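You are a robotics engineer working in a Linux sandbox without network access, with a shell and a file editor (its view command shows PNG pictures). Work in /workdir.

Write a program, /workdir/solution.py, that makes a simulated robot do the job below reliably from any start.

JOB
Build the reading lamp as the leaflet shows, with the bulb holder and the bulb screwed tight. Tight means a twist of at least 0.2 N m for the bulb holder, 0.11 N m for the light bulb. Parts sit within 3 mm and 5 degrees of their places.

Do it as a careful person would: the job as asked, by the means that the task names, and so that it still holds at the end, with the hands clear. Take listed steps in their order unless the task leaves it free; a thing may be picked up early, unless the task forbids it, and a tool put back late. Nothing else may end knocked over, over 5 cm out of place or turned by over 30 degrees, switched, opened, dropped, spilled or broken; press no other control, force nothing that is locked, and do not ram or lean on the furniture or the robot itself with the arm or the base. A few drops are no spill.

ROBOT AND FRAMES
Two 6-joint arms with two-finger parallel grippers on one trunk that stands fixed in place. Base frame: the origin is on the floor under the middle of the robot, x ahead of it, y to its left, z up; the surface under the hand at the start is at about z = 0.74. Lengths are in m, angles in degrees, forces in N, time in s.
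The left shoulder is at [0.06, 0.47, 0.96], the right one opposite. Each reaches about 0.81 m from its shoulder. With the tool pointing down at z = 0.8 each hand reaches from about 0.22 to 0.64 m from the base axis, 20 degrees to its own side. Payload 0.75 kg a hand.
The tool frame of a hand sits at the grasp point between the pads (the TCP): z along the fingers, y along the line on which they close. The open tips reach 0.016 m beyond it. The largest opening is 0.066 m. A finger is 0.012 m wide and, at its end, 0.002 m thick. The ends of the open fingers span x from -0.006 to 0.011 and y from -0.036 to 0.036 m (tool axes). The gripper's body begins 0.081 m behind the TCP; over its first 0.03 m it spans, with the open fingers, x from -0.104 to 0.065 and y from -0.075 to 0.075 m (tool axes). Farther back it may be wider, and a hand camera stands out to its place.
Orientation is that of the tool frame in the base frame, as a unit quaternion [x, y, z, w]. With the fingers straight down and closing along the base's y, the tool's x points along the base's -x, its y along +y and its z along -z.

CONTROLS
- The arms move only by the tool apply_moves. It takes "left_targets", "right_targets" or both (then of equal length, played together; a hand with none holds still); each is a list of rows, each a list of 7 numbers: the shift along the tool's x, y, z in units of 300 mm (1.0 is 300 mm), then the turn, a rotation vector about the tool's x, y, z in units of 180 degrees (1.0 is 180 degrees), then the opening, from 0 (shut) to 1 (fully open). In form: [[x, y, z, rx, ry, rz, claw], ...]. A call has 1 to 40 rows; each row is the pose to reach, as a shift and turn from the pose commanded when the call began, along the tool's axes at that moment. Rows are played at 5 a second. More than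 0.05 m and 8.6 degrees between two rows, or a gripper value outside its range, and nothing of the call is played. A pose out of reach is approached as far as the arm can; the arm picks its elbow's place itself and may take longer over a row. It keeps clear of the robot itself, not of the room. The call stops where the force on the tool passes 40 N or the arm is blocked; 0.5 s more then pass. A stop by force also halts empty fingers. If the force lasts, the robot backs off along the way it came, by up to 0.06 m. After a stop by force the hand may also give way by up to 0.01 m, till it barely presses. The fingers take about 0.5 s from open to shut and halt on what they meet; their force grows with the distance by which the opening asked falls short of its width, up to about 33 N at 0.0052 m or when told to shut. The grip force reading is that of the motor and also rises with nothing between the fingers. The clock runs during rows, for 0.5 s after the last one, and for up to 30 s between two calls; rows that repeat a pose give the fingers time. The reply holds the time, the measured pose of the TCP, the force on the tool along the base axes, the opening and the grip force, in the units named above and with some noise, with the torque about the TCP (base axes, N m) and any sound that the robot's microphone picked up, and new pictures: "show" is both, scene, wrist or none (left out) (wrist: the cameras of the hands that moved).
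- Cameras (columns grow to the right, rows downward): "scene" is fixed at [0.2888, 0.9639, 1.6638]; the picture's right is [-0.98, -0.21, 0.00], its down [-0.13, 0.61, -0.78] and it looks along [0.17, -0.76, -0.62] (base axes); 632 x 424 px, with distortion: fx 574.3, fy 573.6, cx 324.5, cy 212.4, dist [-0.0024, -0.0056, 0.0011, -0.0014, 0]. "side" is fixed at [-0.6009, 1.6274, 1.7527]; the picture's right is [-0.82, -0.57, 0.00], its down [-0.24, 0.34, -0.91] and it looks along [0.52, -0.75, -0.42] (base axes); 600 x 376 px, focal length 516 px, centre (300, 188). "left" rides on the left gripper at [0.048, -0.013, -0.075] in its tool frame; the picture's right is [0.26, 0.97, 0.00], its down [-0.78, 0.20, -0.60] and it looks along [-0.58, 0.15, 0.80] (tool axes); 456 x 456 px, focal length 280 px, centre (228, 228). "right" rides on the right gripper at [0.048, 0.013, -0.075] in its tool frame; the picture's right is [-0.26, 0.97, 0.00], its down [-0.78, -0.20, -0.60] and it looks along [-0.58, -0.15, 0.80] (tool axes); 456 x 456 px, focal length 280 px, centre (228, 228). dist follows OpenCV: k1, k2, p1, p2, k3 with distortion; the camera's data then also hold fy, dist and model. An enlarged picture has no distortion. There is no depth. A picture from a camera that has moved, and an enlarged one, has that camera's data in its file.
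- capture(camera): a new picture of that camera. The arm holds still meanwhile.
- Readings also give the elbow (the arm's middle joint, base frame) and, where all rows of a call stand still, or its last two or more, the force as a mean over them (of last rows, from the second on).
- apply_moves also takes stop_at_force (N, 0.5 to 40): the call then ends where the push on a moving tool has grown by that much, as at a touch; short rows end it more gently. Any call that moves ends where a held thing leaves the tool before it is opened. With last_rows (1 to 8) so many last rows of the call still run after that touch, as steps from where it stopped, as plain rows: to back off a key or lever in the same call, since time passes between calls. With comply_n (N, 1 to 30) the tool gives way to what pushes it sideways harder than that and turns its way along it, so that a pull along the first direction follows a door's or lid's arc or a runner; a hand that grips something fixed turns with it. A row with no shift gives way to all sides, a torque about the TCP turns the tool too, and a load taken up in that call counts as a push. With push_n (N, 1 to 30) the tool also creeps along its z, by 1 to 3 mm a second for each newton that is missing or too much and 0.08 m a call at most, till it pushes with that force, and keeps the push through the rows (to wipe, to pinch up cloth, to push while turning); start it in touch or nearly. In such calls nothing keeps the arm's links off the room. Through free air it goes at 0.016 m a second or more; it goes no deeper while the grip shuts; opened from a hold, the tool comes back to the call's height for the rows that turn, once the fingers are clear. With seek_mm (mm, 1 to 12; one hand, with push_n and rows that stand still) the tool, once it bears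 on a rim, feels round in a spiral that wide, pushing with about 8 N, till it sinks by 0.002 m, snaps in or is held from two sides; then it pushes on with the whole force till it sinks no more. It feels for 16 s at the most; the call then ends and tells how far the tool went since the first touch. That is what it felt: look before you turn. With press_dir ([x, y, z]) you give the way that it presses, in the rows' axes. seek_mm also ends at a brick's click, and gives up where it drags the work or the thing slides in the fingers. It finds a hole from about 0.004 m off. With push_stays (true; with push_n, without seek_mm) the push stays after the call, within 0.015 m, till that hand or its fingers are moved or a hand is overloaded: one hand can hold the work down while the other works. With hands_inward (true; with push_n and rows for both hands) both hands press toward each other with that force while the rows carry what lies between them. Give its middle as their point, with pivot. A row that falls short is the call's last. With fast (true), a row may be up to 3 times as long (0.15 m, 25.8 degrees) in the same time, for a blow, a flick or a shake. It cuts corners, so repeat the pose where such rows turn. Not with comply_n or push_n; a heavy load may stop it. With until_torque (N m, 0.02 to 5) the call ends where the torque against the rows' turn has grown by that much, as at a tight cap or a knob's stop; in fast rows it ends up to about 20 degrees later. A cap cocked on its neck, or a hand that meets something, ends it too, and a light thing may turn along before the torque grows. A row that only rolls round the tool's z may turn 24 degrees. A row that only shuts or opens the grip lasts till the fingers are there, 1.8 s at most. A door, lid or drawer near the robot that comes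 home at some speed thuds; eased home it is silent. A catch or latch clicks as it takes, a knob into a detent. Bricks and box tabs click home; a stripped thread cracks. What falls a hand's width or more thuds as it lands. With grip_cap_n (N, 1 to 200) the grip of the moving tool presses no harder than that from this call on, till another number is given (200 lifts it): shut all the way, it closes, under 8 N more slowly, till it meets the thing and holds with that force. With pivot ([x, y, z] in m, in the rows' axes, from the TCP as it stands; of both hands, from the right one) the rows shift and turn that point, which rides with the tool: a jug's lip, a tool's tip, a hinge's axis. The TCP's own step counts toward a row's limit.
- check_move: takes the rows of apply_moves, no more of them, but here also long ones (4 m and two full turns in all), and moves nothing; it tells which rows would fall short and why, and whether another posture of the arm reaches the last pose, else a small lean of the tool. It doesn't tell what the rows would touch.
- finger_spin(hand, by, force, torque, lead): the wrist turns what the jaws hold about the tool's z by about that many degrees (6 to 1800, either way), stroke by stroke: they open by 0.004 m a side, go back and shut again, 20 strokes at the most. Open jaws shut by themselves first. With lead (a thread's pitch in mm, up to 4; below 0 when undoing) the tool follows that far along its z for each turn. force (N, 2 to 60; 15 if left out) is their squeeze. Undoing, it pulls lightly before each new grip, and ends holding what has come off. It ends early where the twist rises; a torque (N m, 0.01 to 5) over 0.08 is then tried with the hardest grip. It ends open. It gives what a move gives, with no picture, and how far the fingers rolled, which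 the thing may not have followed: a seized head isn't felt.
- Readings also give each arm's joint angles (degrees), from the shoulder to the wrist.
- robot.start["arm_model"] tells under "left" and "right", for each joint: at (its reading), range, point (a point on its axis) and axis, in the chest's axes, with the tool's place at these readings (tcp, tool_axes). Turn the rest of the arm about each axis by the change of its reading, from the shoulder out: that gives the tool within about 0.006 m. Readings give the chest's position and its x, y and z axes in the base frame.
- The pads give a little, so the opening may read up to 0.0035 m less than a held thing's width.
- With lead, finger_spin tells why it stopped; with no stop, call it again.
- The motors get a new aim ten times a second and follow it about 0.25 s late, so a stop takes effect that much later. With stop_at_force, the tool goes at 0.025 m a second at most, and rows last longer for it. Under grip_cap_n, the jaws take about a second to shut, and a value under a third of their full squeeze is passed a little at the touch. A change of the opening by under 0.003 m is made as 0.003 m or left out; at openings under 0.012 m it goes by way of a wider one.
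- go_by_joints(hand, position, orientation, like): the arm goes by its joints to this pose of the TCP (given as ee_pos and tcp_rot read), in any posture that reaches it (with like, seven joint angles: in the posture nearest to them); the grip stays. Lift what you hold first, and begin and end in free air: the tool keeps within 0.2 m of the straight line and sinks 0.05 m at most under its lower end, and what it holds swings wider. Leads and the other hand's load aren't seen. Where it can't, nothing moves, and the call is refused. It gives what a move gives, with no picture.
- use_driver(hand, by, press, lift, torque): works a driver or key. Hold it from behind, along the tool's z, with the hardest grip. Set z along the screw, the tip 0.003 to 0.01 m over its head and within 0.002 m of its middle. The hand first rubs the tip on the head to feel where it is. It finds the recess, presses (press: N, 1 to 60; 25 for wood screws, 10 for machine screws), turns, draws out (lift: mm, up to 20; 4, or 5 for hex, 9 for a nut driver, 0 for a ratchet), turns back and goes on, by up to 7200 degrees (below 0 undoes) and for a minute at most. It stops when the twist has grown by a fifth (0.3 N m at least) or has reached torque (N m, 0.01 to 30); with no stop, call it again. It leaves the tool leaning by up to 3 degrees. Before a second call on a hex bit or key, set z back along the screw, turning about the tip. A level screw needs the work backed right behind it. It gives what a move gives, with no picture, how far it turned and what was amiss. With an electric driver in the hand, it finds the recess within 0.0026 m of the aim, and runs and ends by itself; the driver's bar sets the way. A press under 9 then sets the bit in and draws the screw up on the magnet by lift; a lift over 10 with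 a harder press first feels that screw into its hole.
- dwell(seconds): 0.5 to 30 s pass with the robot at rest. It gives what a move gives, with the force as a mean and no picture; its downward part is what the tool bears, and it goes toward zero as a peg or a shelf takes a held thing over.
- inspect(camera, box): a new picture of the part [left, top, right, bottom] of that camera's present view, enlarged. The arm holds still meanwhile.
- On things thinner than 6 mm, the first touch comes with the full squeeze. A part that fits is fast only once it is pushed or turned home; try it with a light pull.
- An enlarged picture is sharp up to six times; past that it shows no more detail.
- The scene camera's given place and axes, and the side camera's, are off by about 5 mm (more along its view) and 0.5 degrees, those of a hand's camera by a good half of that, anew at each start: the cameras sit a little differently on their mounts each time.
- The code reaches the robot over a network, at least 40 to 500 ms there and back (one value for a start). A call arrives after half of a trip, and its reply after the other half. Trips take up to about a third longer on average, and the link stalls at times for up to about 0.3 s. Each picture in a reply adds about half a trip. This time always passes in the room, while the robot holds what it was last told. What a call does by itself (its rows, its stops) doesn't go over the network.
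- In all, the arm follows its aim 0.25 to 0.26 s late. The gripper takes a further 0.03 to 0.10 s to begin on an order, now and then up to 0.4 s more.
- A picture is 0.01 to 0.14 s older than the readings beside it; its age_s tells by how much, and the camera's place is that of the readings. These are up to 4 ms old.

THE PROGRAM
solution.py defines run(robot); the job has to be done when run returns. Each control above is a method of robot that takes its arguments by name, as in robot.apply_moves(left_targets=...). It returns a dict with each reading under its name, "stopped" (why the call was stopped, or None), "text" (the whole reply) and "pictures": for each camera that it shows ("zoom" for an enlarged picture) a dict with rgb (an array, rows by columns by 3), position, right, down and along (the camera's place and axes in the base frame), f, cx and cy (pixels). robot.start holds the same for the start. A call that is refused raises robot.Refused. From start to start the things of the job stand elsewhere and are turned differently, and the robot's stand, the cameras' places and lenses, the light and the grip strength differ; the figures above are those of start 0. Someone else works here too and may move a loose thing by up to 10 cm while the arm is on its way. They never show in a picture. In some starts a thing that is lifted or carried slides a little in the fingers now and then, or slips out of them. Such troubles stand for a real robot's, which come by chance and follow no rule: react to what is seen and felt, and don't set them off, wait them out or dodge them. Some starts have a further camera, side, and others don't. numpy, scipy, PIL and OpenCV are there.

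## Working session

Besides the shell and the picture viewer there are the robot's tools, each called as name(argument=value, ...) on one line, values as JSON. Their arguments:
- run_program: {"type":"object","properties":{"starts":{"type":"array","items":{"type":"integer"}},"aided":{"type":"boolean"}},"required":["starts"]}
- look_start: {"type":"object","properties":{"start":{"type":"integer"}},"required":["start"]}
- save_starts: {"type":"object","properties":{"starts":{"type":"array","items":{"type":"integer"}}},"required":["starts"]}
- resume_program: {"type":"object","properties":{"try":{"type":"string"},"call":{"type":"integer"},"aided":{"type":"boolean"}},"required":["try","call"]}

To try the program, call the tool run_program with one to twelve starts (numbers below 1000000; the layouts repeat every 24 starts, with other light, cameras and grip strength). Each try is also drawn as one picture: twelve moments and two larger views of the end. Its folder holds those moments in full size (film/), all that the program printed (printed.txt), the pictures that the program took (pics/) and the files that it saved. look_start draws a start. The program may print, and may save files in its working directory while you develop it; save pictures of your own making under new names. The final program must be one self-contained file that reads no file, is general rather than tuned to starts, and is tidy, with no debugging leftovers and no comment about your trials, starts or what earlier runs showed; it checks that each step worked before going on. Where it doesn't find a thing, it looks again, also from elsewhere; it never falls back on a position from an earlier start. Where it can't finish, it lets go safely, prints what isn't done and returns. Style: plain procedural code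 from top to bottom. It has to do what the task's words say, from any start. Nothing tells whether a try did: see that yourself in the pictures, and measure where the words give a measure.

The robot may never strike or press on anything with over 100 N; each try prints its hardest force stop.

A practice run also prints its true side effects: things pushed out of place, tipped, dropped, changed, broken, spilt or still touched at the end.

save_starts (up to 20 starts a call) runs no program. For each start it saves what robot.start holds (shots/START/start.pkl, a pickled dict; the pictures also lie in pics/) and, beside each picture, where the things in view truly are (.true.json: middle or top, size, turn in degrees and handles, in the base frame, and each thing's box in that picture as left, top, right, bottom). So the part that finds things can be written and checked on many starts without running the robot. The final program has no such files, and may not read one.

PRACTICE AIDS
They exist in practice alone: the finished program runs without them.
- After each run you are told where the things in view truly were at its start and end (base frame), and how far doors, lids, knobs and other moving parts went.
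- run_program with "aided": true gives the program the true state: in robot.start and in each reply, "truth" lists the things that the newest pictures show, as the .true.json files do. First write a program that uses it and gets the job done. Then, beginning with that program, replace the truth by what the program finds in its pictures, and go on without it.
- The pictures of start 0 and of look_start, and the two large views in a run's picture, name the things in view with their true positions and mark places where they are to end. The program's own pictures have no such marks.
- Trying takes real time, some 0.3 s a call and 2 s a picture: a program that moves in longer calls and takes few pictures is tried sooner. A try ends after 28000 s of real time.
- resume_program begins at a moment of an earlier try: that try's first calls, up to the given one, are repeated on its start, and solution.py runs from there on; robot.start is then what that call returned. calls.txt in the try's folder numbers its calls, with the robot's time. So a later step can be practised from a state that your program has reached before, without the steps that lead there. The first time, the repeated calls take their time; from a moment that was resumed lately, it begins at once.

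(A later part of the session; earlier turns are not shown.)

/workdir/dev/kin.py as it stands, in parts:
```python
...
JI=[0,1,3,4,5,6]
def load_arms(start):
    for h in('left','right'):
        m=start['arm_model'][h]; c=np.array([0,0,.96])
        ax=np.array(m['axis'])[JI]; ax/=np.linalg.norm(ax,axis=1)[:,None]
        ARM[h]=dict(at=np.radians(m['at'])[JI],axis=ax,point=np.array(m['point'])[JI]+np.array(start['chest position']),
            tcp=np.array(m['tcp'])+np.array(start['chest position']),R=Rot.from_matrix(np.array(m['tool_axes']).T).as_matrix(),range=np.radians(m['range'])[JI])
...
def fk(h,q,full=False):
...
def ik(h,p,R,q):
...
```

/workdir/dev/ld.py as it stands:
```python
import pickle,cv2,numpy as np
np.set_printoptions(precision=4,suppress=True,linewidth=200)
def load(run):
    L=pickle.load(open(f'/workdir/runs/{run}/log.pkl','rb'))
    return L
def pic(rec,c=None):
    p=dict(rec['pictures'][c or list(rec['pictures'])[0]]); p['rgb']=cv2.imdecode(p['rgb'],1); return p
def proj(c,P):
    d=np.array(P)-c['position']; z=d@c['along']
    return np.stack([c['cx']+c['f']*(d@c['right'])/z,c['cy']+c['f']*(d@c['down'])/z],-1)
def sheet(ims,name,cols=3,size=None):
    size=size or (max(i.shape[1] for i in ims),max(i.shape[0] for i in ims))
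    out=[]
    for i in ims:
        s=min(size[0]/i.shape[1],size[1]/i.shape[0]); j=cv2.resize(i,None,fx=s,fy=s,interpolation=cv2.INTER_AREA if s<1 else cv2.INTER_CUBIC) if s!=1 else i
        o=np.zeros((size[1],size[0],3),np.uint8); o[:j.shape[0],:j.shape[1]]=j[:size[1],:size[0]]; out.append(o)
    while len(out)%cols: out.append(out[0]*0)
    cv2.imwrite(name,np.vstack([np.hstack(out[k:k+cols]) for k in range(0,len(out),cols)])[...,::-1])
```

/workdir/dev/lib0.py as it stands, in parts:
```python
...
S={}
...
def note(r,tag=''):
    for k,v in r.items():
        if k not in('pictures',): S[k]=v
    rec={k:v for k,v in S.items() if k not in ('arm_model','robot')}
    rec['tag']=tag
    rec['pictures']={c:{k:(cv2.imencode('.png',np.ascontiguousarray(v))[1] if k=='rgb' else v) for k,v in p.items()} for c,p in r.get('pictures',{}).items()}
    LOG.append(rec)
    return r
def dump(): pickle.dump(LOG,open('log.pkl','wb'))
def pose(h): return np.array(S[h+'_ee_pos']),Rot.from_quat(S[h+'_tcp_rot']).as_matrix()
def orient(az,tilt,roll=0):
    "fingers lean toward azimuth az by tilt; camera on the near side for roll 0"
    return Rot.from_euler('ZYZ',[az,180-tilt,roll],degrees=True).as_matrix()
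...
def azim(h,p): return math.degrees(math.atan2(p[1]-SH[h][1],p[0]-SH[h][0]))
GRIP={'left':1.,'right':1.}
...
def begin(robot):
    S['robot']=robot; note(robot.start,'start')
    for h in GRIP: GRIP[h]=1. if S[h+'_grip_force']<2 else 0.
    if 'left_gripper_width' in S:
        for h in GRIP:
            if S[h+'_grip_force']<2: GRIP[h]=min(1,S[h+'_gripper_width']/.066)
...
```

View /workdir/dev/a.png

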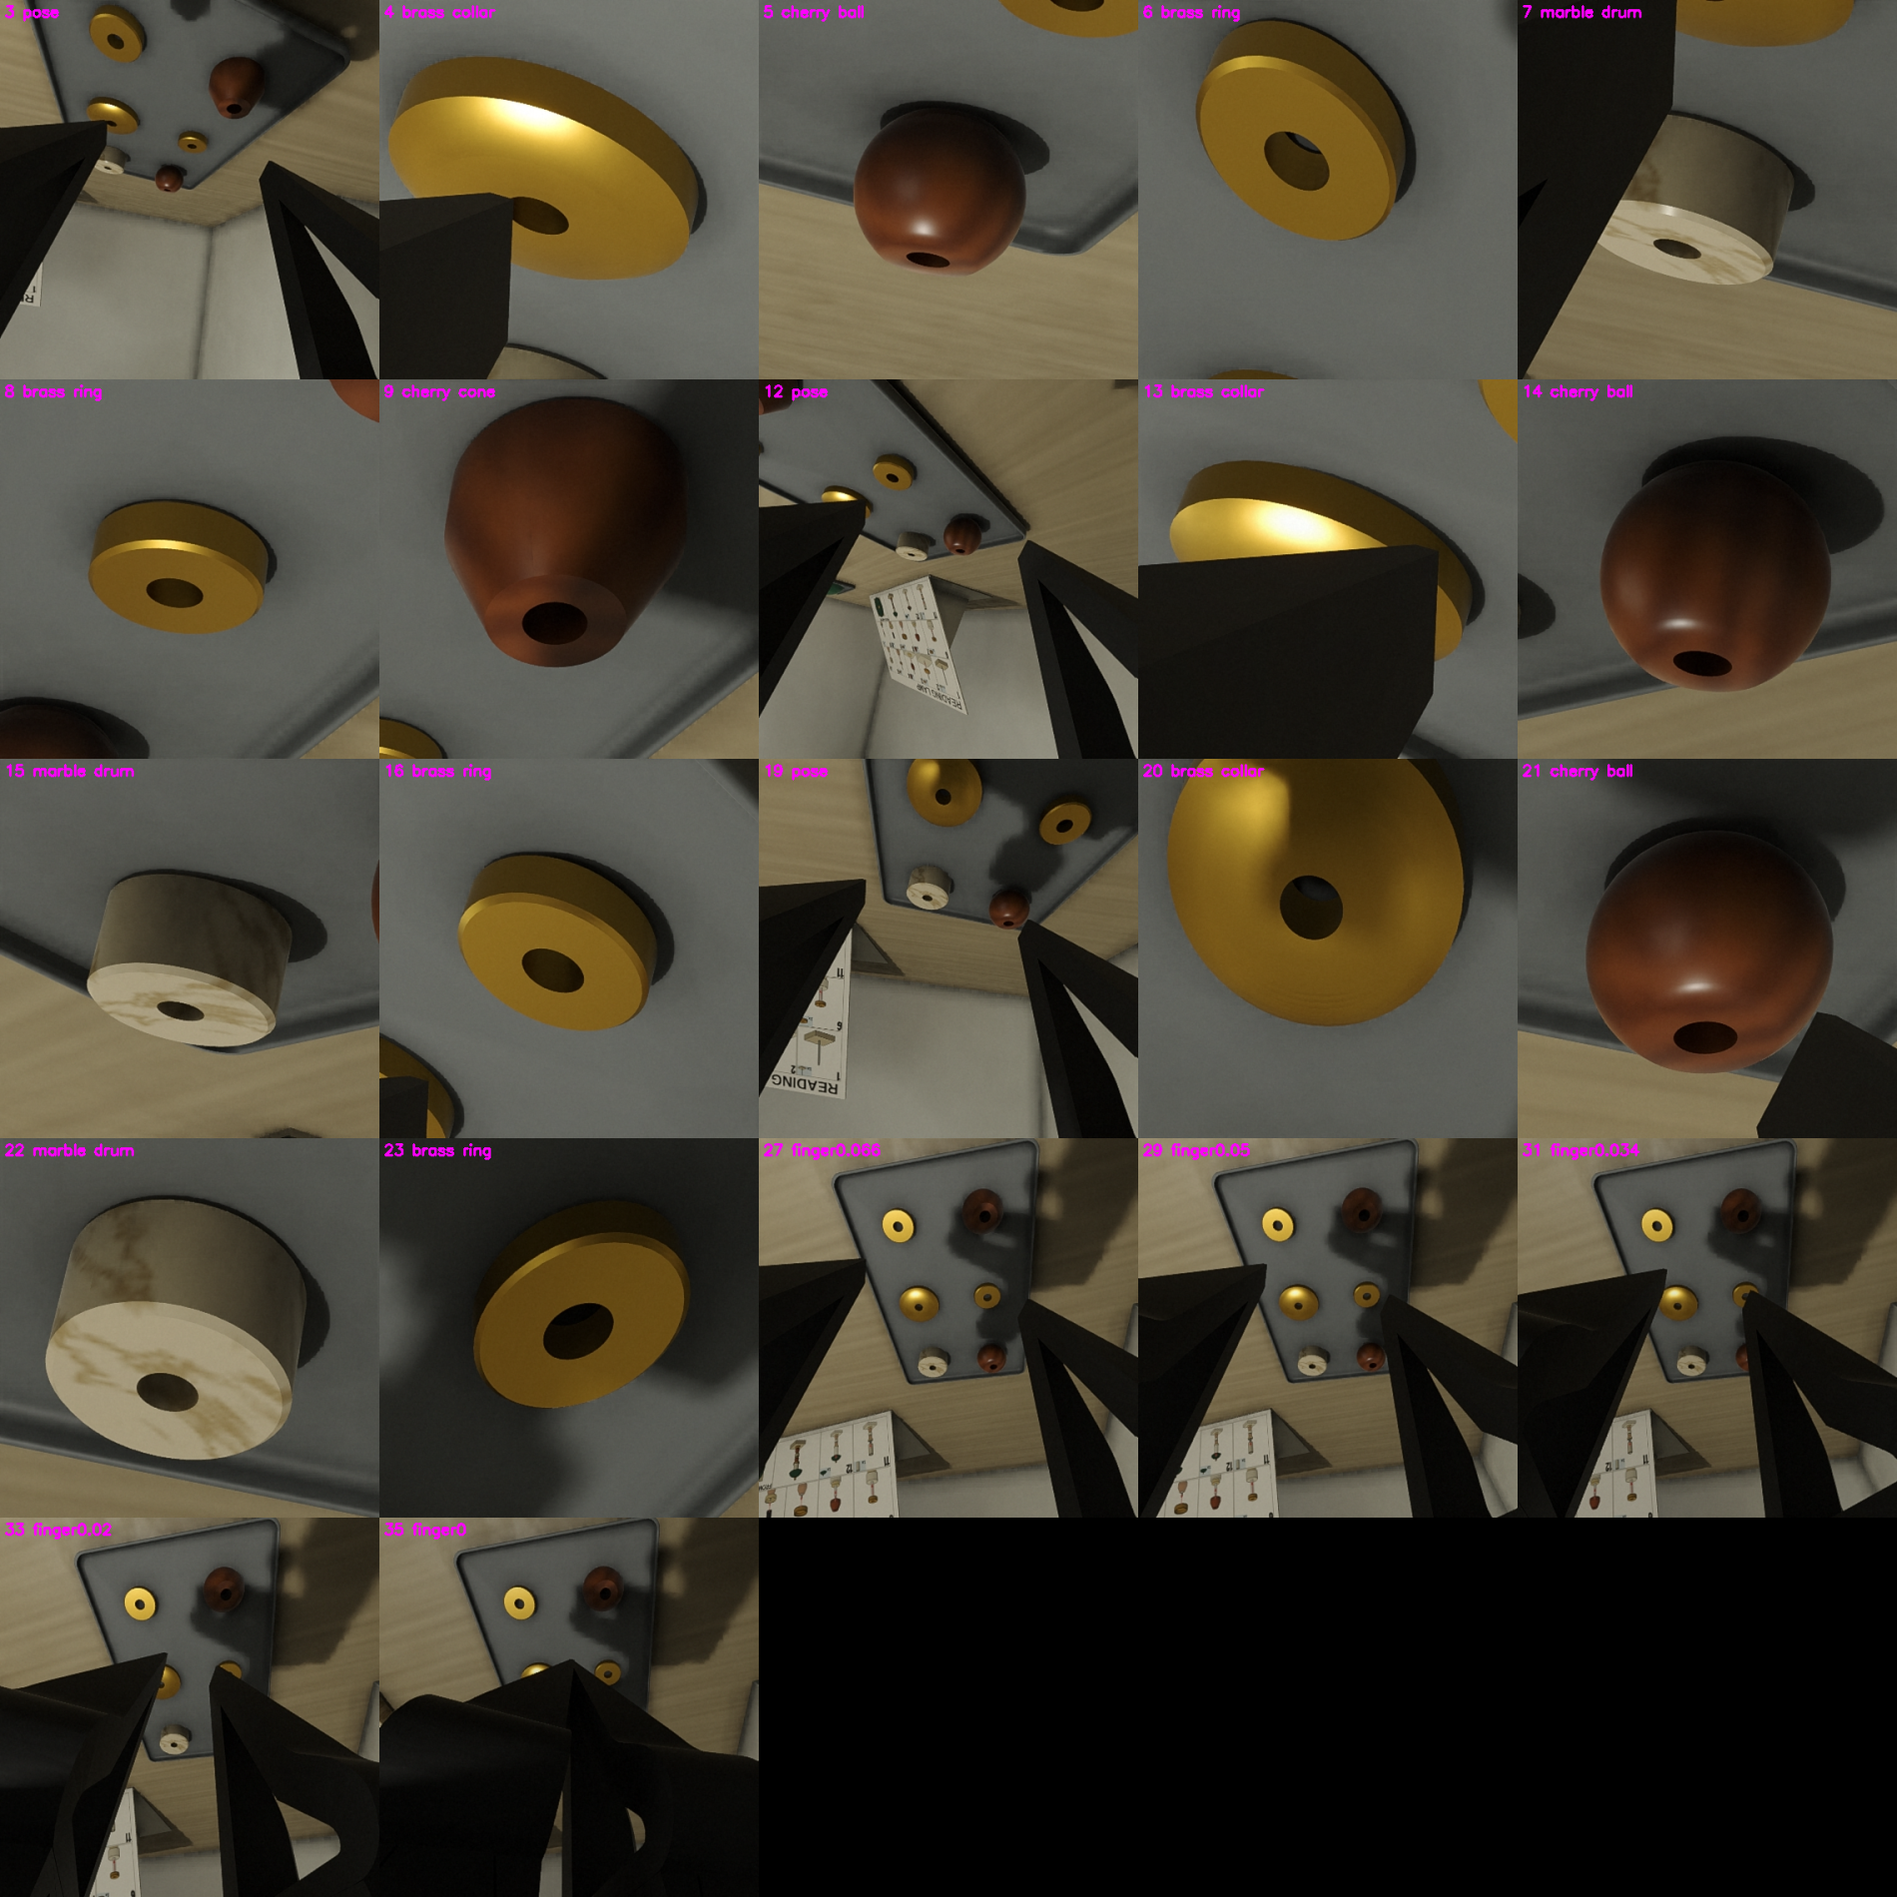

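View /workdir/dev/b.png

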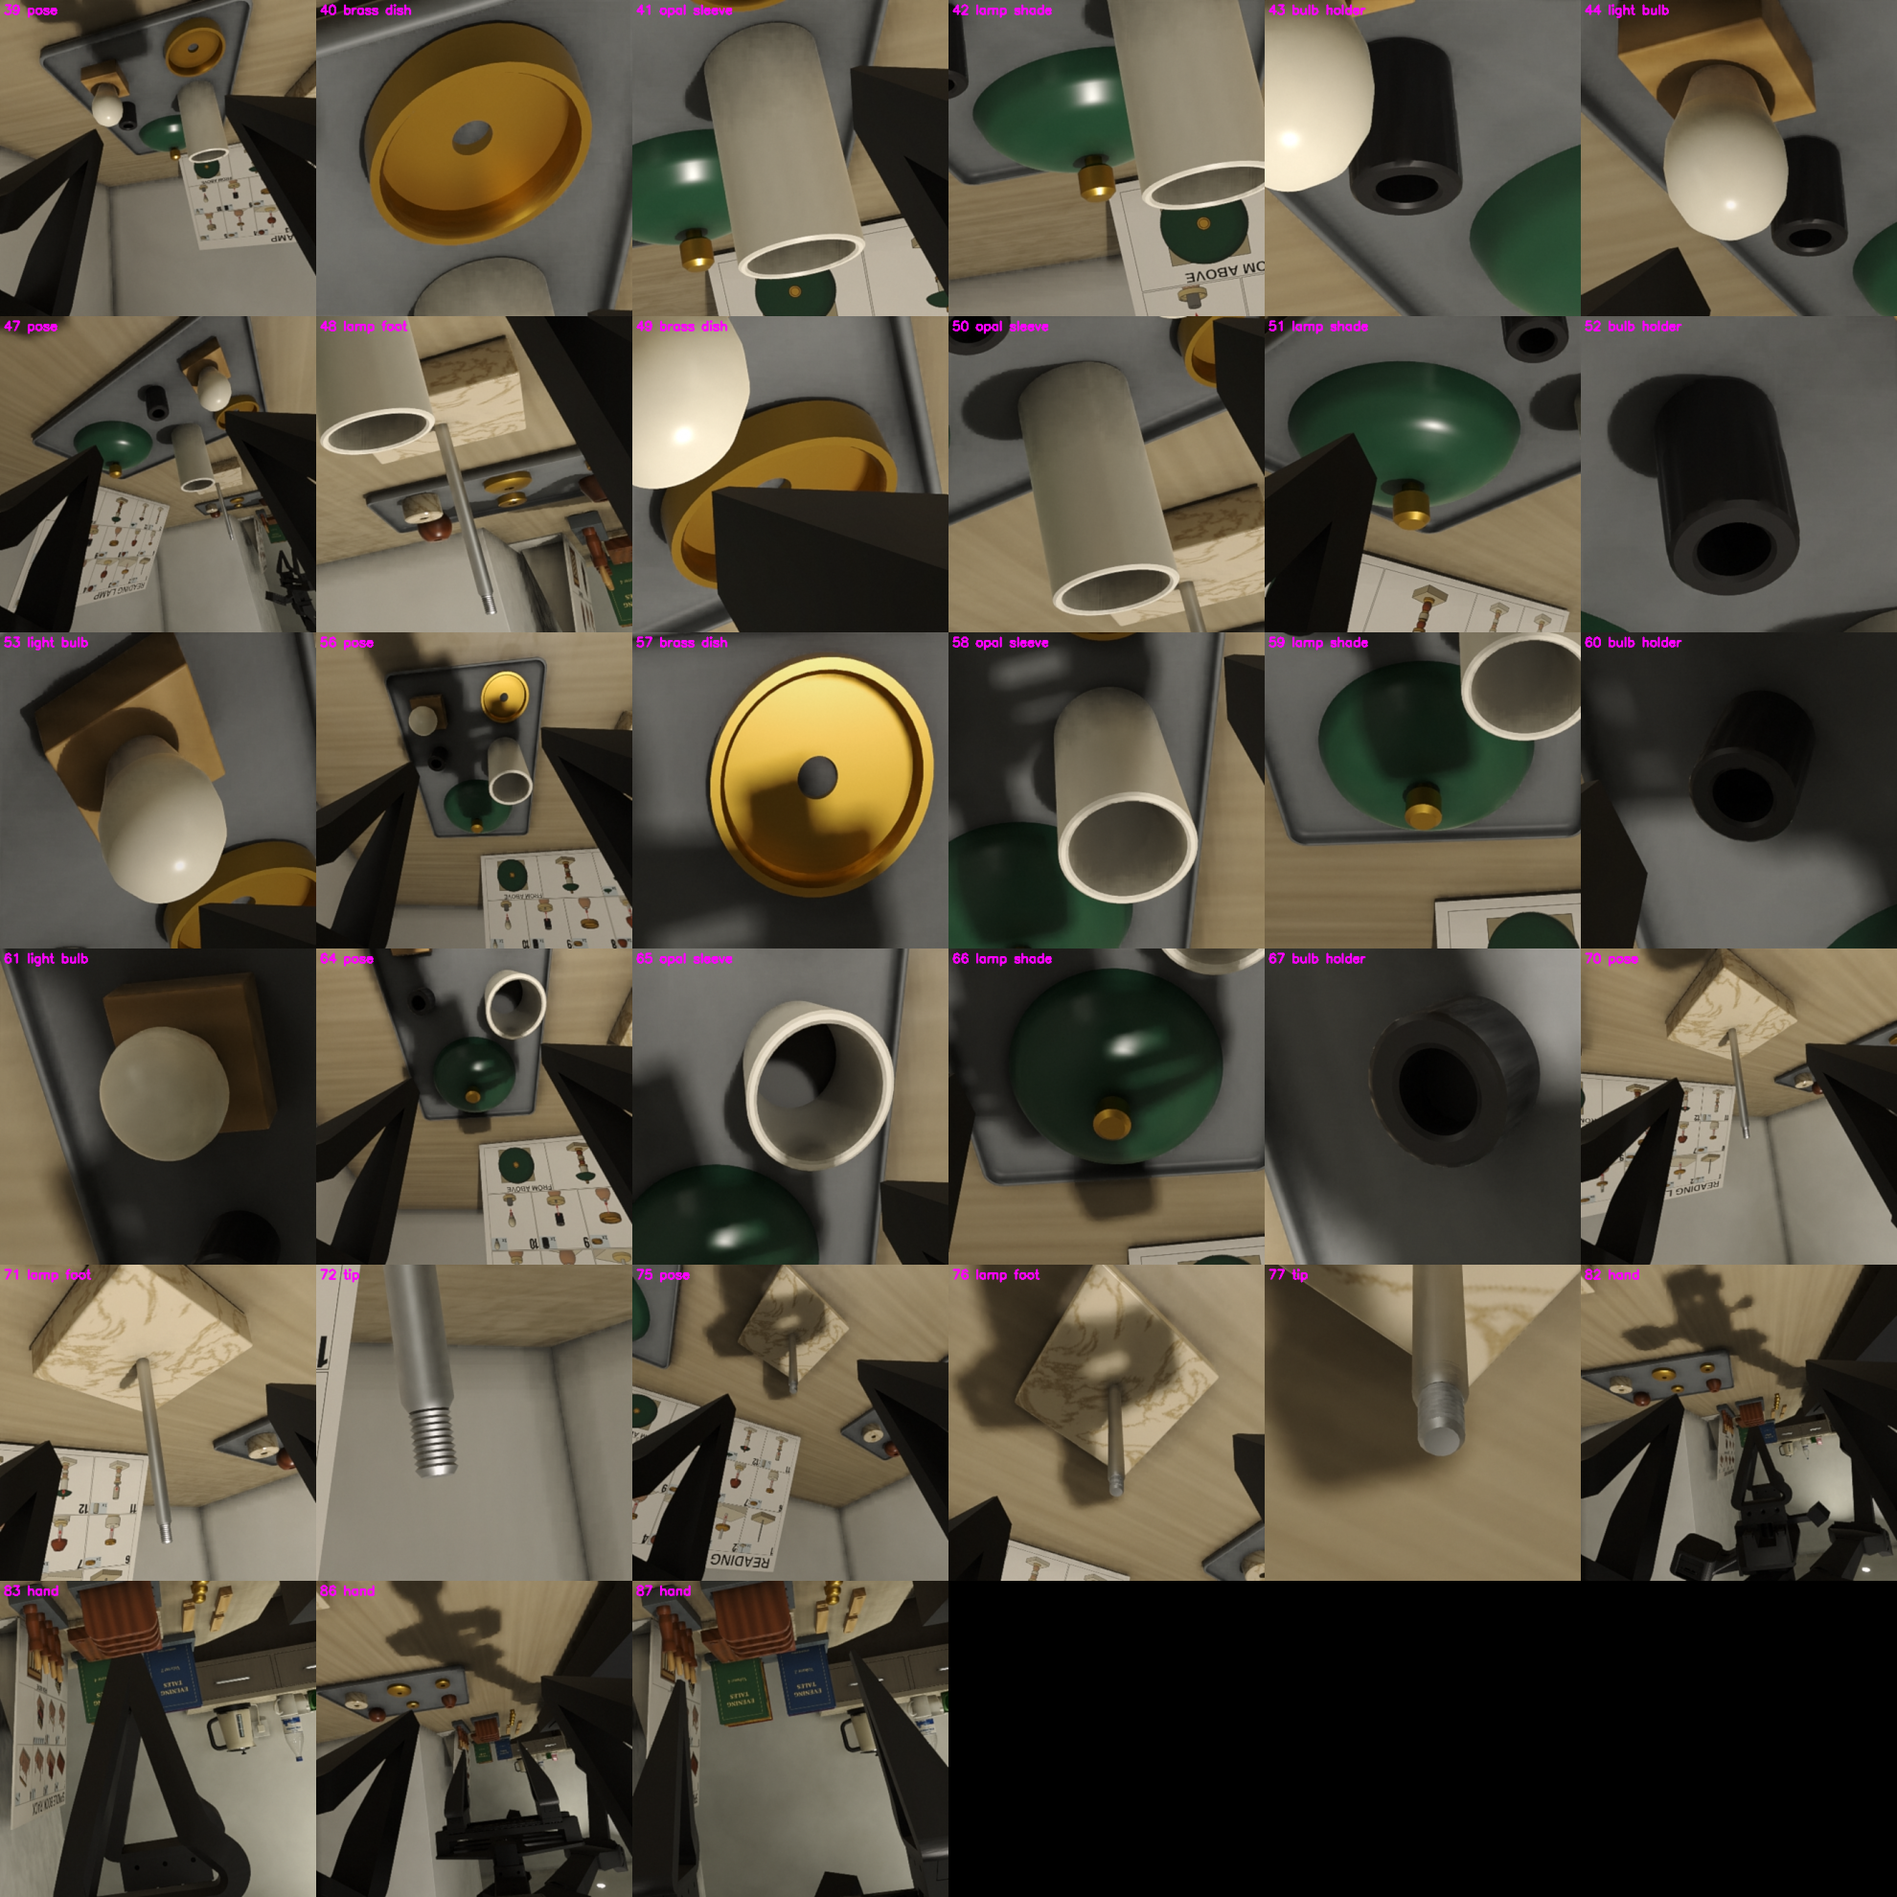

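```bash
cd /workdir
cat > dev/e4.py <<'E'
CMD={}
def qread(h): return ik(h,*pose(h),np.radians(S[h+'_joint angles'])[JI])
def play(h,poses,tag,**kw):
    p0,R0=CMD[h]
    rows=[[float(x) for x in list(R0.T@(p-p0)/.3)+list(Rot.from_matrix(R0.T@R).as_rotvec()/np.pi)+[GRIP[h]]] for p,R in poses]
    CMD[h]=poses[-1]; S['cmd']=dict(CMD)
    return note(S['robot'].apply_moves(**{h+'_targets':rows},**kw),tag)
def run(robot):
    begin(robot); load_arms(robot.start)
    rng=np.random.default_rng(2)
    for h,sg in(('left',1),('right',-1)):
        for p in ([.36,0.03*sg,.98],[.45,.3*sg,.92],[.56,.25*sg,.92]):
            p=np.array(p); R=orient(azim(h,p),0)
            r=note(robot.go_by_joints(hand=h,position=p.tolist(),orientation=Rot.from_matrix(R).as_quat().tolist()),'gbj'); CMD[h]=(p,R)
            print(h,p,(pose(h)[0]-p)*1000,S['t'])
            q0=ik(h,p,R,qread(h)); qc=q0.copy()
            for k in range(24):
                sgn=(1-2*(k%2))*np.ones(6) if k<6 else rng.choice([-1,1],6)
                qn=q0+np.radians(sgn*(np.array([.3,1.2,.5,.3,.3,.3])+rng.uniform(.1,.9,6)))
                n=3 if k%4<2 else 6
                play(h,[fk(h,qc+(qn-qc)*min(1,(i+1)/n)) for i in range(n+1)],'rnd'+h); qc=qn
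                if k%6==5: S['cmd']=dict(CMD); note(robot.dwell(seconds=3),'dwell'+h)
        p=np.array([.33,.3*sg,1.05]); note(robot.go_by_joints(hand=h,position=p.tolist(),orientation=[0,1,0,0]),'gbj')
    dump()
E
cat dev/lib0.py dev/kin.py dev/e4.py > solution.py
cat > dev/an5.py <<'E'
from ld import *
import math,sys
from scipy.spatial.transform import Rotation as Rot
exec(open('kin.py').read())
for run in sys.argv[1:]:
  L=load(run); st=pickle.load(open('/workdir/shots/%s/start.pkl'%(int(run.split('start')[1])%24),'rb')); load_arms(st)
  for h in('left','right'):
    def rd(r): return ik(h,np.array(r[h+'_ee_pos']),Rot.from_quat(r[h+'_tcp_rot']).as_matrix(),np.radians(r[h+'_joint angles'])[JI])
    D=[];W=[]
    for a,r in zip(L,L[1:]):
        if r['tag']=='rnd'+h:
            q=rd(r); qc=ik(h,*r['cmd'][h],q); D.append(np.degrees([q-rd(a),qc-q]))
        if r['tag']=='dwell'+h:
            q=rd(r); qc=ik(h,*r['cmd'][h],q); W.append(np.degrees([q-rd(a),qc-rd(a)]))
    D=np.array(D).reshape(3,24,2,6);W=np.array(W)
    for k in range(3):
        s=''
        for j in range(6):
            up=D[k,D[k,:,0,j]>.25,1,j]; dn=D[k,D[k,:,0,j]<-.25,1,j]
            s+=f' | c{(up.mean()+dn.mean())/2:5.2f} b{(up.mean()-dn.mean())/2:5.2f} s{(up.std()+dn.std())/2:4.2f}'
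        print(run,h[0],k,s)
    print('   creep/3s per deg',(W[:,0]*W[:,1]).sum(0)/(W[:,1]**2).sum(0),'rms',W[:,0].std(0))
E
```

```text
(no output)
```

run_program(starts=[1,8,13])

```text
start 1: the program ran to its end; ended at 388 s after 176 calls; force stops 0; side effects: none; picture: runs/008_start1/film.png
truly, at the start (base frame, m): lamp foot middle [0.549, -0.116, 0.823], turned -97.0 degrees; brass collar middle [0.548, 0.183, 0.752], turned -7.0 degrees; cherry ball middle [0.658, 0.261, 0.764], turned -7.0 degrees; brass ring middle [0.449, 0.195, 0.751], turned -7.0 degrees; marble drum middle [0.647, 0.171, 0.758], turned -7.0 degrees; brass ring middle [0.559, 0.273, 0.751], turned -7.0 degrees; cherry cone middle [0.46, 0.285, 0.76], turned -7.0 degrees; brass dish middle [0.458, -0.332, 0.753], turned 2.0 degrees; opal sleeve middle [0.538, -0.328, 0.794], turned 2.0 degrees; lamp shade middle [0.653, -0.374, 0.775], turned 2.0 degrees; bulb holder middle [0.537, -0.429, 0.763], turned 2.0 degrees; light bulb middle [0.472, -0.431, 0.779], turned 2.0 degrees; grey shade tray middle [0.575, -0.377, 0.752], turned -88.0 degrees
truly, at the end (base frame, m): lamp foot middle [0.549, -0.116, 0.823], turned -97.0 degrees; brass collar middle [0.548, 0.183, 0.752], turned -7.0 degrees; cherry ball middle [0.658, 0.261, 0.764], turned -7.0 degrees; brass ring middle [0.449, 0.195, 0.751], turned -7.0 degrees; marble drum middle [0.647, 0.171, 0.758], turned -7.0 degrees; brass ring middle [0.559, 0.273, 0.751], turned -7.0 degrees; cherry cone middle [0.46, 0.285, 0.76], turned -7.0 degrees; brass dish middle [0.458, -0.332, 0.753], turned 2.0 degrees; opal sleeve middle [0.538, -0.328, 0.794], turned 2.0 degrees; lamp shade middle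 [0.653, -0.374, 0.775], turned 2.0 degrees; bulb holder middle [0.537, -0.429, 0.763], turned 2.0 degrees; light bulb middle [0.472, -0.431, 0.779], turned 2.0 degrees; divider middle [0.385, 0.543, 0.784], turned -90.0 degrees; brass finial middle [0.275, 0.53, 0.754], turned 0.0 degrees; grey bead tray middle [0.554, 0.228, 0.747], turned -97.0 degrees; grey shade tray middle [0.575, -0.377, 0.752], turned -88.0 degrees
left [0.36 0.03 0.98] [-3.2  1.8 -6.8] 1.7
left [0.45 0.3  0.92] [ -2.6  -0.6 -17.2] 65.7
left [0.56 0.25 0.92] [-2.   2.9 -6.9] 129.4
right [ 0.36 -0.03  0.98] [ 0.5 -2.5 -7.5] 195.8
right [ 0.45 -0.3   0.92] [ -2.2   0.6 -16.1] 259.9
right [ 0.56 -0.25  0.92] [-2.2 -2.5 -7.9] 323.3

start 8: the program ran to its end; ended at 397 s after 176 calls; force stops 0; side effects: none; picture: runs/008_start8/film.png
truly, at the start (base frame, m): lamp foot middle [0.551, -0.093, 0.823], turned -83.0 degrees; brass collar middle [0.559, 0.18, 0.752], turned 5.0 degrees; cherry ball middle [0.65, 0.278, 0.764], turned 5.0 degrees; brass ring middle [0.46, 0.17, 0.751], turned 5.0 degrees; marble drum middle [0.659, 0.189, 0.758], turned 5.0 degrees; brass ring middle [0.551, 0.269, 0.751], turned 5.0 degrees; cherry cone middle [0.451, 0.26, 0.76], turned 5.0 degrees; brass dish middle [0.451, -0.337, 0.753], turned 4.0 degrees; opal sleeve middle [0.531, -0.331, 0.794], turned 4.0 degrees; lamp shade middle [0.647, -0.374, 0.775], turned 4.0 degrees; bulb holder middle [0.532, -0.431, 0.763], turned 4.0 degrees; light bulb middle [0.467, -0.436, 0.779], turned 4.0 degrees; grey bead tray middle [0.555, 0.224, 0.747], turned -85.0 degrees; grey shade tray middle [0.569, -0.379, 0.752], turned -86.0 degrees
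truly, at the end (base frame, m): lamp foot middle [0.551, -0.093, 0.823], turned -83.0 degrees; brass collar middle [0.559, 0.18, 0.752], turned 5.0 degrees; cherry ball middle [0.65, 0.278, 0.764], turned 5.0 degrees; brass ring middle [0.46, 0.17, 0.751], turned 5.0 degrees; marble drum middle [0.659, 0.189, 0.758], turned 5.0 degrees; brass ring middle [0.551, 0.269, 0.751], turned 5.0 degrees; cherry cone middle [0.451, 0.26, 0.76], turned 5.0 degrees; brass dish middle [0.451, -0.337, 0.753], turned 4.0 degrees; opal sleeve middle [0.531, -0.331, 0.794], turned 4.0 degrees; lamp shade middle [0.647, -0.374, 0.775], turned 4.0 degrees; bulb holder middle [0.532, -0.431, 0.763], turned 4.0 degrees; light bulb middle [0.467, -0.436, 0.779], turned 4.0 degrees; divider middle [0.385, 0.543, 0.784], turned -90.0 degrees; grey shade tray middle [0.569, -0.379, 0.752], turned -86.0 degrees; grey bead tray middle [0.555, 0.224, 0.747], turned -85.0 degrees; spindle middle [0.495, 0.54, 0.796], turned 0.0 degrees
left [0.36 0.03 0.98] [-1.3  4.  -8.1] 1.7
left [0.45 0.3  0.92] [ -1.8  -1.2 -15.2] 67.0
left [0.56 0.25 0.92] [-2.8  2.3 -8.5] 132.2
right [ 0.36 -0.03  0.98] [ 0.  -3.1 -7.4] 200.1
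right [ 0.45 -0.3   0.92] [ -2.1   0.5 -16.8] 265.9
right [ 0.56 -0.25  0.92] [-2.8 -2.2 -7.9] 331.8

start 13: the program ran to its end; ended at 337 s after 176 calls; force stops 0; side effects: none; picture: runs/008_start13/film.png
truly, at the start (base frame, m): lamp foot middle [0.543, -0.025, 0.823], turned -114.0 degrees; brass collar middle [0.559, 0.17, 0.752], turned -6.0 degrees; cherry ball middle [0.667, 0.249, 0.764], turned -6.0 degrees; brass ring middle [0.459, 0.18, 0.751], turned -6.0 degrees; marble drum middle [0.658, 0.16, 0.758], turned -6.0 degrees; brass ring middle [0.568, 0.259, 0.751], turned -6.0 degrees; cherry cone middle [0.468, 0.269, 0.76], turned -6.0 degrees; brass dish middle [0.466, -0.35, 0.753], turned 1.0 degrees; opal sleeve middle [0.546, -0.349, 0.794], turned 1.0 degrees; lamp shade middle [0.659, -0.398, 0.775], turned 1.0 degrees; bulb holder middle [0.542, -0.449, 0.763], turned 1.0 degrees; light bulb middle [0.477, -0.45, 0.779], turned 1.0 degrees; grey bead tray middle [0.563, 0.215, 0.747], turned -96.0 degrees
truly, at the end (base frame, m): lamp foot middle [0.543, -0.025, 0.823], turned -114.0 degrees; brass collar middle [0.559, 0.17, 0.752], turned -6.0 degrees; cherry ball middle [0.667, 0.249, 0.764], turned -6.0 degrees; brass ring middle [0.459, 0.18, 0.751], turned -6.0 degrees; marble drum middle [0.658, 0.16, 0.758], turned -6.0 degrees; brass ring middle [0.568, 0.259, 0.751], turned -6.0 degrees; cherry cone middle [0.468, 0.269, 0.76], turned -6.0 degrees; brass dish middle [0.466, -0.35, 0.753], turned 1.0 degrees; opal sleeve middle [0.546, -0.349, 0.794], turned 1.0 degrees; lamp shade middle [0.659, -0.398, 0.775], turned 1.0 degrees; bulb holder middle [0.542, -0.449, 0.763], turned 1.0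 degrees; light bulb middle [0.477, -0.45, 0.779], turned 1.0 degrees; divider middle [0.385, 0.543, 0.784], turned -90.0 degrees; grey bead tray middle [0.563, 0.215, 0.747], turned -96.0 degrees; spindle middle [0.495, 0.54, 0.796], turned 0.0 degrees; grey shade tray middle [0.581, -0.399, 0.752], turned -89.0 degrees
left [0.36 0.03 0.98] [-0.2  2.9 -6.6] 1.4
left [0.45 0.3  0.92] [ -2.4  -0.1 -17. ] 57.1
left [0.56 0.25 0.92] [-2.4  2.2 -7.1] 112.7
right [ 0.36 -0.03  0.98] [-2.5 -2.2 -6.2] 169.9
right [ 0.45 -0.3   0.92] [ -2.1   0.1 -17. ] 225.5
right [ 0.56 -0.25  0.92] [-2.4 -2.2 -7.1] 281.1
```

```bash
cd /workdir/dev; python3 an5.py 008_start1 008_start8 008_start13
```

```text
008_start1 l 0  | c 0.01 b 0.17 s0.09 | c-1.57 b 1.27 s0.16 | c-0.29 b 0.14 s0.39 | c-0.03 b 0.12 s0.10 | c-0.02 b 0.04 s0.32 | c-0.03 b 0.12 s0.14
008_start1 l 1  | c-0.01 b 0.16 s0.09 | c-1.26 b 1.12 s0.13 | c-0.30 b 0.33 s0.13 | c 0.01 b 0.15 s0.11 | c 0.04 b 0.14 s0.14 | c 0.01 b 0.13 s0.21
008_start1 l 2  | c 0.03 b 0.17 s0.08 | c-1.68 b 1.29 s0.16 | c-0.25 b 0.32 s0.32 | c 0.03 b 0.12 s0.10 | c-0.07 b 0.17 s0.23 | c 0.04 b 0.14 s0.16
   creep/3s per deg [ 0.1486  0.0493  0.1244  0.1211  0.1864 -0.1274] rms [0.0412 0.1129 0.151  0.0584 0.0909 0.0617]
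008_start1 r 0  | c 0.01 b 0.15 s0.05 | c-1.52 b 1.27 s0.25 | c-0.45 b 0.22 s0.45 | c 0.01 b 0.11 s0.10 | c 0.05 b 0.12 s0.34 | c-0.01 b 0.14 s0.15
008_start1 r 1  | c-0.01 b 0.15 s0.09 | c-1.23 b 1.14 s0.13 | c-0.33 b 0.29 s0.19 | c-0.01 b 0.09 s0.11 | c-0.06 b 0.25 s0.18 | c 0.04 b 0.16 s0.22
008_start1 r 2  | c 0.03 b 0.15 s0.06 | c-1.58 b 1.33 s0.20 | c-0.42 b 0.22 s0.29 | c-0.04 b 0.19 s0.10 | c 0.02 b 0.17 s0.27 | c 0.10 b 0.14 s0.14
   creep/3s per deg [0.231  0.0372 0.2819 0.0658 0.1326 0.0206] rms [0.0458 0.1051 0.2158 0.0615 0.134  0.0663]
008_start8 l 0  | c 0.01 b 0.16 s0.07 | c-1.57 b 1.15 s0.25 | c-0.27 b 0.13 s0.32 | c 0.06 b 0.12 s0.12 | c-0.03 b 0.01 s0.29 | c 0.05 b 0.16 s0.16
008_start8 l 1  | c 0.00 b 0.16 s0.08 | c-1.09 b 0.86 s0.32 | c-0.37 b 0.43 s0.19 | c 0.09 b 0.08 s0.13 | c 0.06 b 0.20 s0.17 | c 0.03 b 0.14 s0.19
008_start8 l 2  | c 0.03 b 0.14 s0.06 | c-1.59 b 1.15 s0.16 | c-0.37 b 0.33 s0.31 | c 0.04 b 0.11 s0.12 | c 0.03 b 0.14 s0.19 | c 0.04 b 0.14 s0.14
   creep/3s per deg [0.147  0.0608 0.1221 0.2223 0.2739 0.0025] rms [0.0391 0.0973 0.1376 0.0803 0.0802 0.063 ]
008_start8 r 0  | c 0.00 b 0.13 s0.07 | c-1.62 b 1.24 s0.23 | c-0.27 b 0.06 s0.36 | c 0.01 b 0.07 s0.10 | c-0.05 b 0.12 s0.23 | c-0.00 b 0.07 s0.13
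008_start8 r 1  | c 0.02 b 0.17 s0.08 | c-1.29 b 1.10 s0.14 | c-0.30 b 0.35 s0.12 | c 0.07 b 0.03 s0.11 | c 0.01 b 0.19 s0.20 | c-0.03 b 0.18 s0.19
008_start8 r 2  | c 0.02 b 0.16 s0.10 | c-1.66 b 1.28 s0.28 | c-0.43 b 0.13 s0.36 | c 0.00 b 0.10 s0.11 | c 0.01 b 0.03 s0.27 | c 0.04 b 0.08 s0.13
   creep/3s per deg [ 0.2303  0.0607 -0.0766  0.198   0.2244  0.1133] rms [0.0359 0.1194 0.1438 0.0628 0.1106 0.04  ]
008_start13 l 0  | c 0.02 b 0.13 s0.07 | c-1.63 b 1.26 s0.19 | c-0.24 b 0.09 s0.22 | c-0.07 b 0.15 s0.13 | c-0.04 b 0.20 s0.20 | c 0.06 b 0.19 s0.09
008_start13 l 1  | c-0.03 b 0.12 s0.12 | c-1.23 b 1.13 s0.11 | c-0.37 b 0.38 s0.17 | c-0.01 b 0.10 s0.17 | c 0.00 b 0.15 s0.14 | c-0.01 b 0.13 s0.19
008_start13 l 2  | c 0.02 b 0.15 s0.07 | c-1.59 b 1.21 s0.16 | c-0.41 b 0.28 s0.35 | c-0.06 b 0.11 s0.14 | c 0.02 b 0.11 s0.22 | c 0.08 b 0.14 s0.17
   creep/3s per deg [0.1189 0.0389 0.198  0.1273 0.2441 0.046 ] rms [0.0422 0.089  0.1786 0.0675 0.0805 0.0626]
008_start13 r 0  | c 0.00 b 0.16 s0.06 | c-1.44 b 1.19 s0.22 | c-0.62 b 0.23 s0.42 | c 0.04 b 0.04 s0.12 | c 0.18 b 0.08 s0.26 | c 0.01 b 0.10 s0.13
008_start13 r 1  | c 0.01 b 0.16 s0.12 | c-1.26 b 1.15 s0.13 | c-0.25 b 0.33 s0.18 | c 0.06 b 0.11 s0.14 | c-0.08 b 0.15 s0.16 | c 0.04 b 0.15 s0.19
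008_start13 r 2  | c-0.03 b 0.13 s0.06 | c-1.68 b 1.34 s0.20 | c-0.40 b 0.07 s0.31 | c 0.06 b 0.09 s0.10 | c 0.05 b 0.21 s0.17 | c 0.02 b 0.12 s0.10
   creep/3s per deg [ 0.1619  0.0578  0.157  -0.062   0.3209 -0.012 ] rms [0.0459 0.1423 0.1835 0.0657 0.143  0.0798]
```

```bash
cd /workdir; cat > dev/e5.py <<'E'
CMD={}
def qread(h): return ik(h,*pose(h),np.radians(S[h+'_joint angles'])[JI])
def play(h,poses,tag,**kw):
    p0,R0=CMD[h]
    rows=[[float(x) for x in list(R0.T@(p-p0)/.3)+list(Rot.from_matrix(R0.T@R).as_rotvec()/np.pi)+[GRIP[h]]] for p,R in poses]
    CMD[h]=poses[-1]; S['cmd']=dict(CMD)
    return note(S['robot'].apply_moves(**{h+'_targets':rows},**kw),tag)
def run(robot):
    begin(robot); load_arms(robot.start)
    rng=np.random.default_rng(2)
    h='right'
    p=np.array([.36,-.07,.95]); R=orient(azim(h,p),0)
    r=note(robot.go_by_joints(hand=h,position=p.tolist(),orientation=Rot.from_matrix(R).as_quat().tolist()),'gbj'); CMD[h]=(p,R)
    q0=ik(h,p,R,qread(h))
    def series(n,name):
        out=[];qq=[];ff=[]
        for i in range(n):
            out.append(R.T@(pose(h)[0]-p)*1000); qq.append(np.array(S[h+'_joint angles'])[JI]); ff.append(S[h+'_wrist_force']); note(robot.dwell(seconds=.5),'d')
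        print(name,'t',S['t']); print(np.round(np.array(out).T,1)); print(np.round(np.array(qq).T-np.degrees(q0)[:,None],1)[[1,2,4]]); print(np.round((np.array(ff)@R).T,0)[[0,2]])
    series(20,'after gbj')
    c=np.radians([0,-1.5,-.33,0,0,0])
    play(h,[fk(h,q0+c+np.radians([0,-1.25,0,0,0,0]))]*3+[fk(h,q0+c)]*2,'x')
    series(20,'centred')
    play(h,[fk(h,q0+c+np.radians([0,0,2,0,0,0]))]*3+[fk(h,q0+c)]*2,'x')
    series(20,'elbow')
    play(h,[fk(h,q0+c+np.radians([0,0,0,0,2,0]))]*3+[fk(h,q0+c)]*2,'x')
    series(20,'pitch')
    dump()
E
cat dev/lib0.py dev/kin.py dev/e5.py > solution.py
```

```text
(no output)
```

run_program(starts=[1], aided=true)

```text
start 1: the program ran to its end; ended at 113 s after 84 calls; force stops 0; side effects: none; picture: runs/009_start1/film.png
truly, at the start (base frame, m): lamp foot middle [0.549, -0.116, 0.823], turned -97.0 degrees; brass collar middle [0.548, 0.183, 0.752], turned -7.0 degrees; cherry ball middle [0.658, 0.261, 0.764], turned -7.0 degrees; brass ring middle [0.449, 0.195, 0.751], turned -7.0 degrees; marble drum middle [0.647, 0.171, 0.758], turned -7.0 degrees; brass ring middle [0.559, 0.273, 0.751], turned -7.0 degrees; cherry cone middle [0.46, 0.285, 0.76], turned -7.0 degrees; brass dish middle [0.458, -0.332, 0.753], turned 2.0 degrees; opal sleeve middle [0.538, -0.328, 0.794], turned 2.0 degrees; lamp shade middle [0.653, -0.374, 0.775], turned 2.0 degrees; bulb holder middle [0.537, -0.429, 0.763], turned 2.0 degrees; light bulb middle [0.472, -0.431, 0.779], turned 2.0 degrees; grey shade tray middle [0.575, -0.377, 0.752], turned -88.0 degrees
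truly, at the end (base frame, m): lamp foot middle [0.549, -0.116, 0.823], turned -97.0 degrees; brass collar middle [0.548, 0.183, 0.752], turned -7.0 degrees; cherry ball middle [0.658, 0.261, 0.764], turned -7.0 degrees; brass ring middle [0.449, 0.195, 0.751], turned -7.0 degrees; marble drum middle [0.647, 0.171, 0.758], turned -7.0 degrees; brass ring middle [0.559, 0.273, 0.751], turned -7.0 degrees; cherry cone middle [0.46, 0.285, 0.76], turned -7.0 degrees; brass dish middle [0.458, -0.332, 0.753], turned 2.0 degrees; opal sleeve middle [0.538, -0.328, 0.794], turned 2.0 degrees; lamp shade middle [0.653, -0.374, 0.775], turned 2.0 degrees; bulb holder middle [0.537, -0.429, 0.763], turned 2.0 degrees; light bulb middle [0.472, -0.431, 0.779], turned 2.0 degrees; grey bead tray middle [0.554, 0.228, 0.747], turned -97.0 degrees; grey shade tray middle [0.575, -0.377, 0.752], turned -88.0 degrees
 4.  4.  3.]
 [ 4.  3.  3.  1.  1.  1.  2.  1. -0.  0.  1.  1.  0. -0. -1. -0.  0. -1. -1.  0.]]
centred t 56.5
[[ 1.1  1.1  1.   0.9  0.9  0.9  0.9  0.9  0.8  0.8  0.7  0.7  0.6  0.5  0.5  0.5  0.5  0.5  0.4  0.4]
 [-0.3 -0.2 -0.1 -0.1 -0.1 -0.1 -0.  -0.   0.   0.2  0.2  0.2  0.3  0.2  0.4  0.4  0.4  0.4  0.4  0.3]
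 [ 1.5  1.3  1.2  1.   0.9  0.8  0.6  0.5  0.4  0.1 -0.  -0.1 -0.3 -0.4 -0.5 -0.6 -0.8 -0.9 -1.  -1. ]]
[[ 0.   0.   0.   0.  -0.1 -0.1 -0.1 -0.1 -0.1 -0.1 -0.1 -0.2 -0.2 -0.2 -0.2 -0.2 -0.2 -0.2 -0.2 -0.2]
 [ 0.2  0.2  0.2  0.2  0.2  0.2  0.2  0.2  0.2  0.2  0.2  0.2  0.1  0.1  0.1  0.1  0.1  0.1  0.1  0.1]
 [ 0.1  0.1  0.1 -0.  -0.  -0.  -0.  -0.  -0.  -0.  -0.  -0.  -0.  -0.  -0.  -0.  -0.  -0.  -0.  -0. ]]
[[-3. -3. -3. -4. -3. -4. -3. -2. -2. -3. -3. -2. -1. -1. -2. -2. -1. -1. -2. -2.]
 [ 1.  1.  0.  0.  1.  0.  1.  0.  1.  1.  0.  0.  1.  1.  2.  0.  1.  0. -0.  1.]]
elbow t 84.7
[[ 3.2  2.8  2.7  2.5  2.   1.8  1.7  1.6  1.6  1.4  1.3  1.3  1.2  1.1  1.1  0.9  1.   0.9  0.9  0.8]
 [ 0.4  0.3  0.3  0.2  0.4  0.3  0.2  0.  -0.1 -0.1 -0.1  0.  -0.  -0.1 -0.1 -0.1 -0.1 -0.1 -0.1 -0.1]
 [ 1.9  1.5  1.   0.7  0.4  0.2 -0.1 -0.1 -0.3 -0.4 -0.6 -0.7 -0.9 -1.  -1.1 -1.2 -1.2 -1.4 -1.5 -1.6]]
[[-0.3 -0.3 -0.3 -0.3 -0.3 -0.3 -0.3 -0.3 -0.3 -0.4 -0.4 -0.4 -0.4 -0.4 -0.4 -0.4 -0.4 -0.4 -0.4 -0.4]
 [ 0.7  0.6  0.6  0.6  0.5  0.5  0.5  0.4  0.4  0.4  0.4  0.4  0.4  0.3  0.3  0.3  0.3  0.3  0.3  0.3]
 [-0.  -0.  -0.  -0.  -0.  -0.  -0.  -0.  -0.1 -0.1 -0.1 -0.1 -0.1 -0.1 -0.1 -0.1 -0.1 -0.1 -0.1 -0.1]]
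[[ 4.  5.  3.  2.  1.  1.  1. -0. -0. -1. -0.  0. -1. -1. -1. -1. -0. -1.  1. -0.]
 [ 3.  2.  2.  2.  1.  1.  0.  1.  0.  1.  1.  1.  1.  1.  1. -1.  0.  0.  1.  1.]]
pitch t 113.1
[[ 2.2  1.8  1.6  1.5  1.3  1.2  1.   0.9  0.8  0.7  0.6  0.5  0.4  0.4  0.3  0.3  0.2  0.2  0.2  0.2]
 [ 0.4  0.4  0.4  0.4  0.4  0.4  0.4  0.3  0.4  0.4  0.4  0.4  0.4  0.4  0.4  0.4  0.5  0.5  0.5  0.5]
 [-3.3 -3.5 -3.7 -3.9 -4.  -4.1 -4.2 -4.2 -4.1 -4.1 -4.2 -4.2 -4.2 -4.2 -4.3 -4.3 -4.3 -4.3 -4.3 -4.3]]
[[-0.4 -0.4 -0.4 -0.4 -0.4 -0.4 -0.4 -0.4 -0.4 -0.4 -0.4 -0.4 -0.4 -0.4 -0.4 -0.4 -0.4 -0.4 -0.4 -0.4]
 [ 0.1  0.   0.  -0.1 -0.1 -0.1 -0.2 -0.2 -0.2 -0.2 -0.2 -0.2 -0.2 -0.3 -0.3 -0.3 -0.3 -0.3 -0.3 -0.3]
 [ 0.5  0.5  0.5  0.5  0.5  0.5  0.5  0.4  0.4  0.4  0.4  0.4  0.4  0.4  0.4  0.4  0.4  0.4  0.4  0.4]]
[[ 7.  5.  5.  4.  4.  4.  3.  3.  3.  2.  2.  2.  1.  1.  1.  2.  1.  1.  1.  1.]
 [ 2.  2.  1.  1.  0. -1. -0. -0. -0.  1. -1. -0. -1.  0.  0.  0. -1. -1. -0. -1.]]
```

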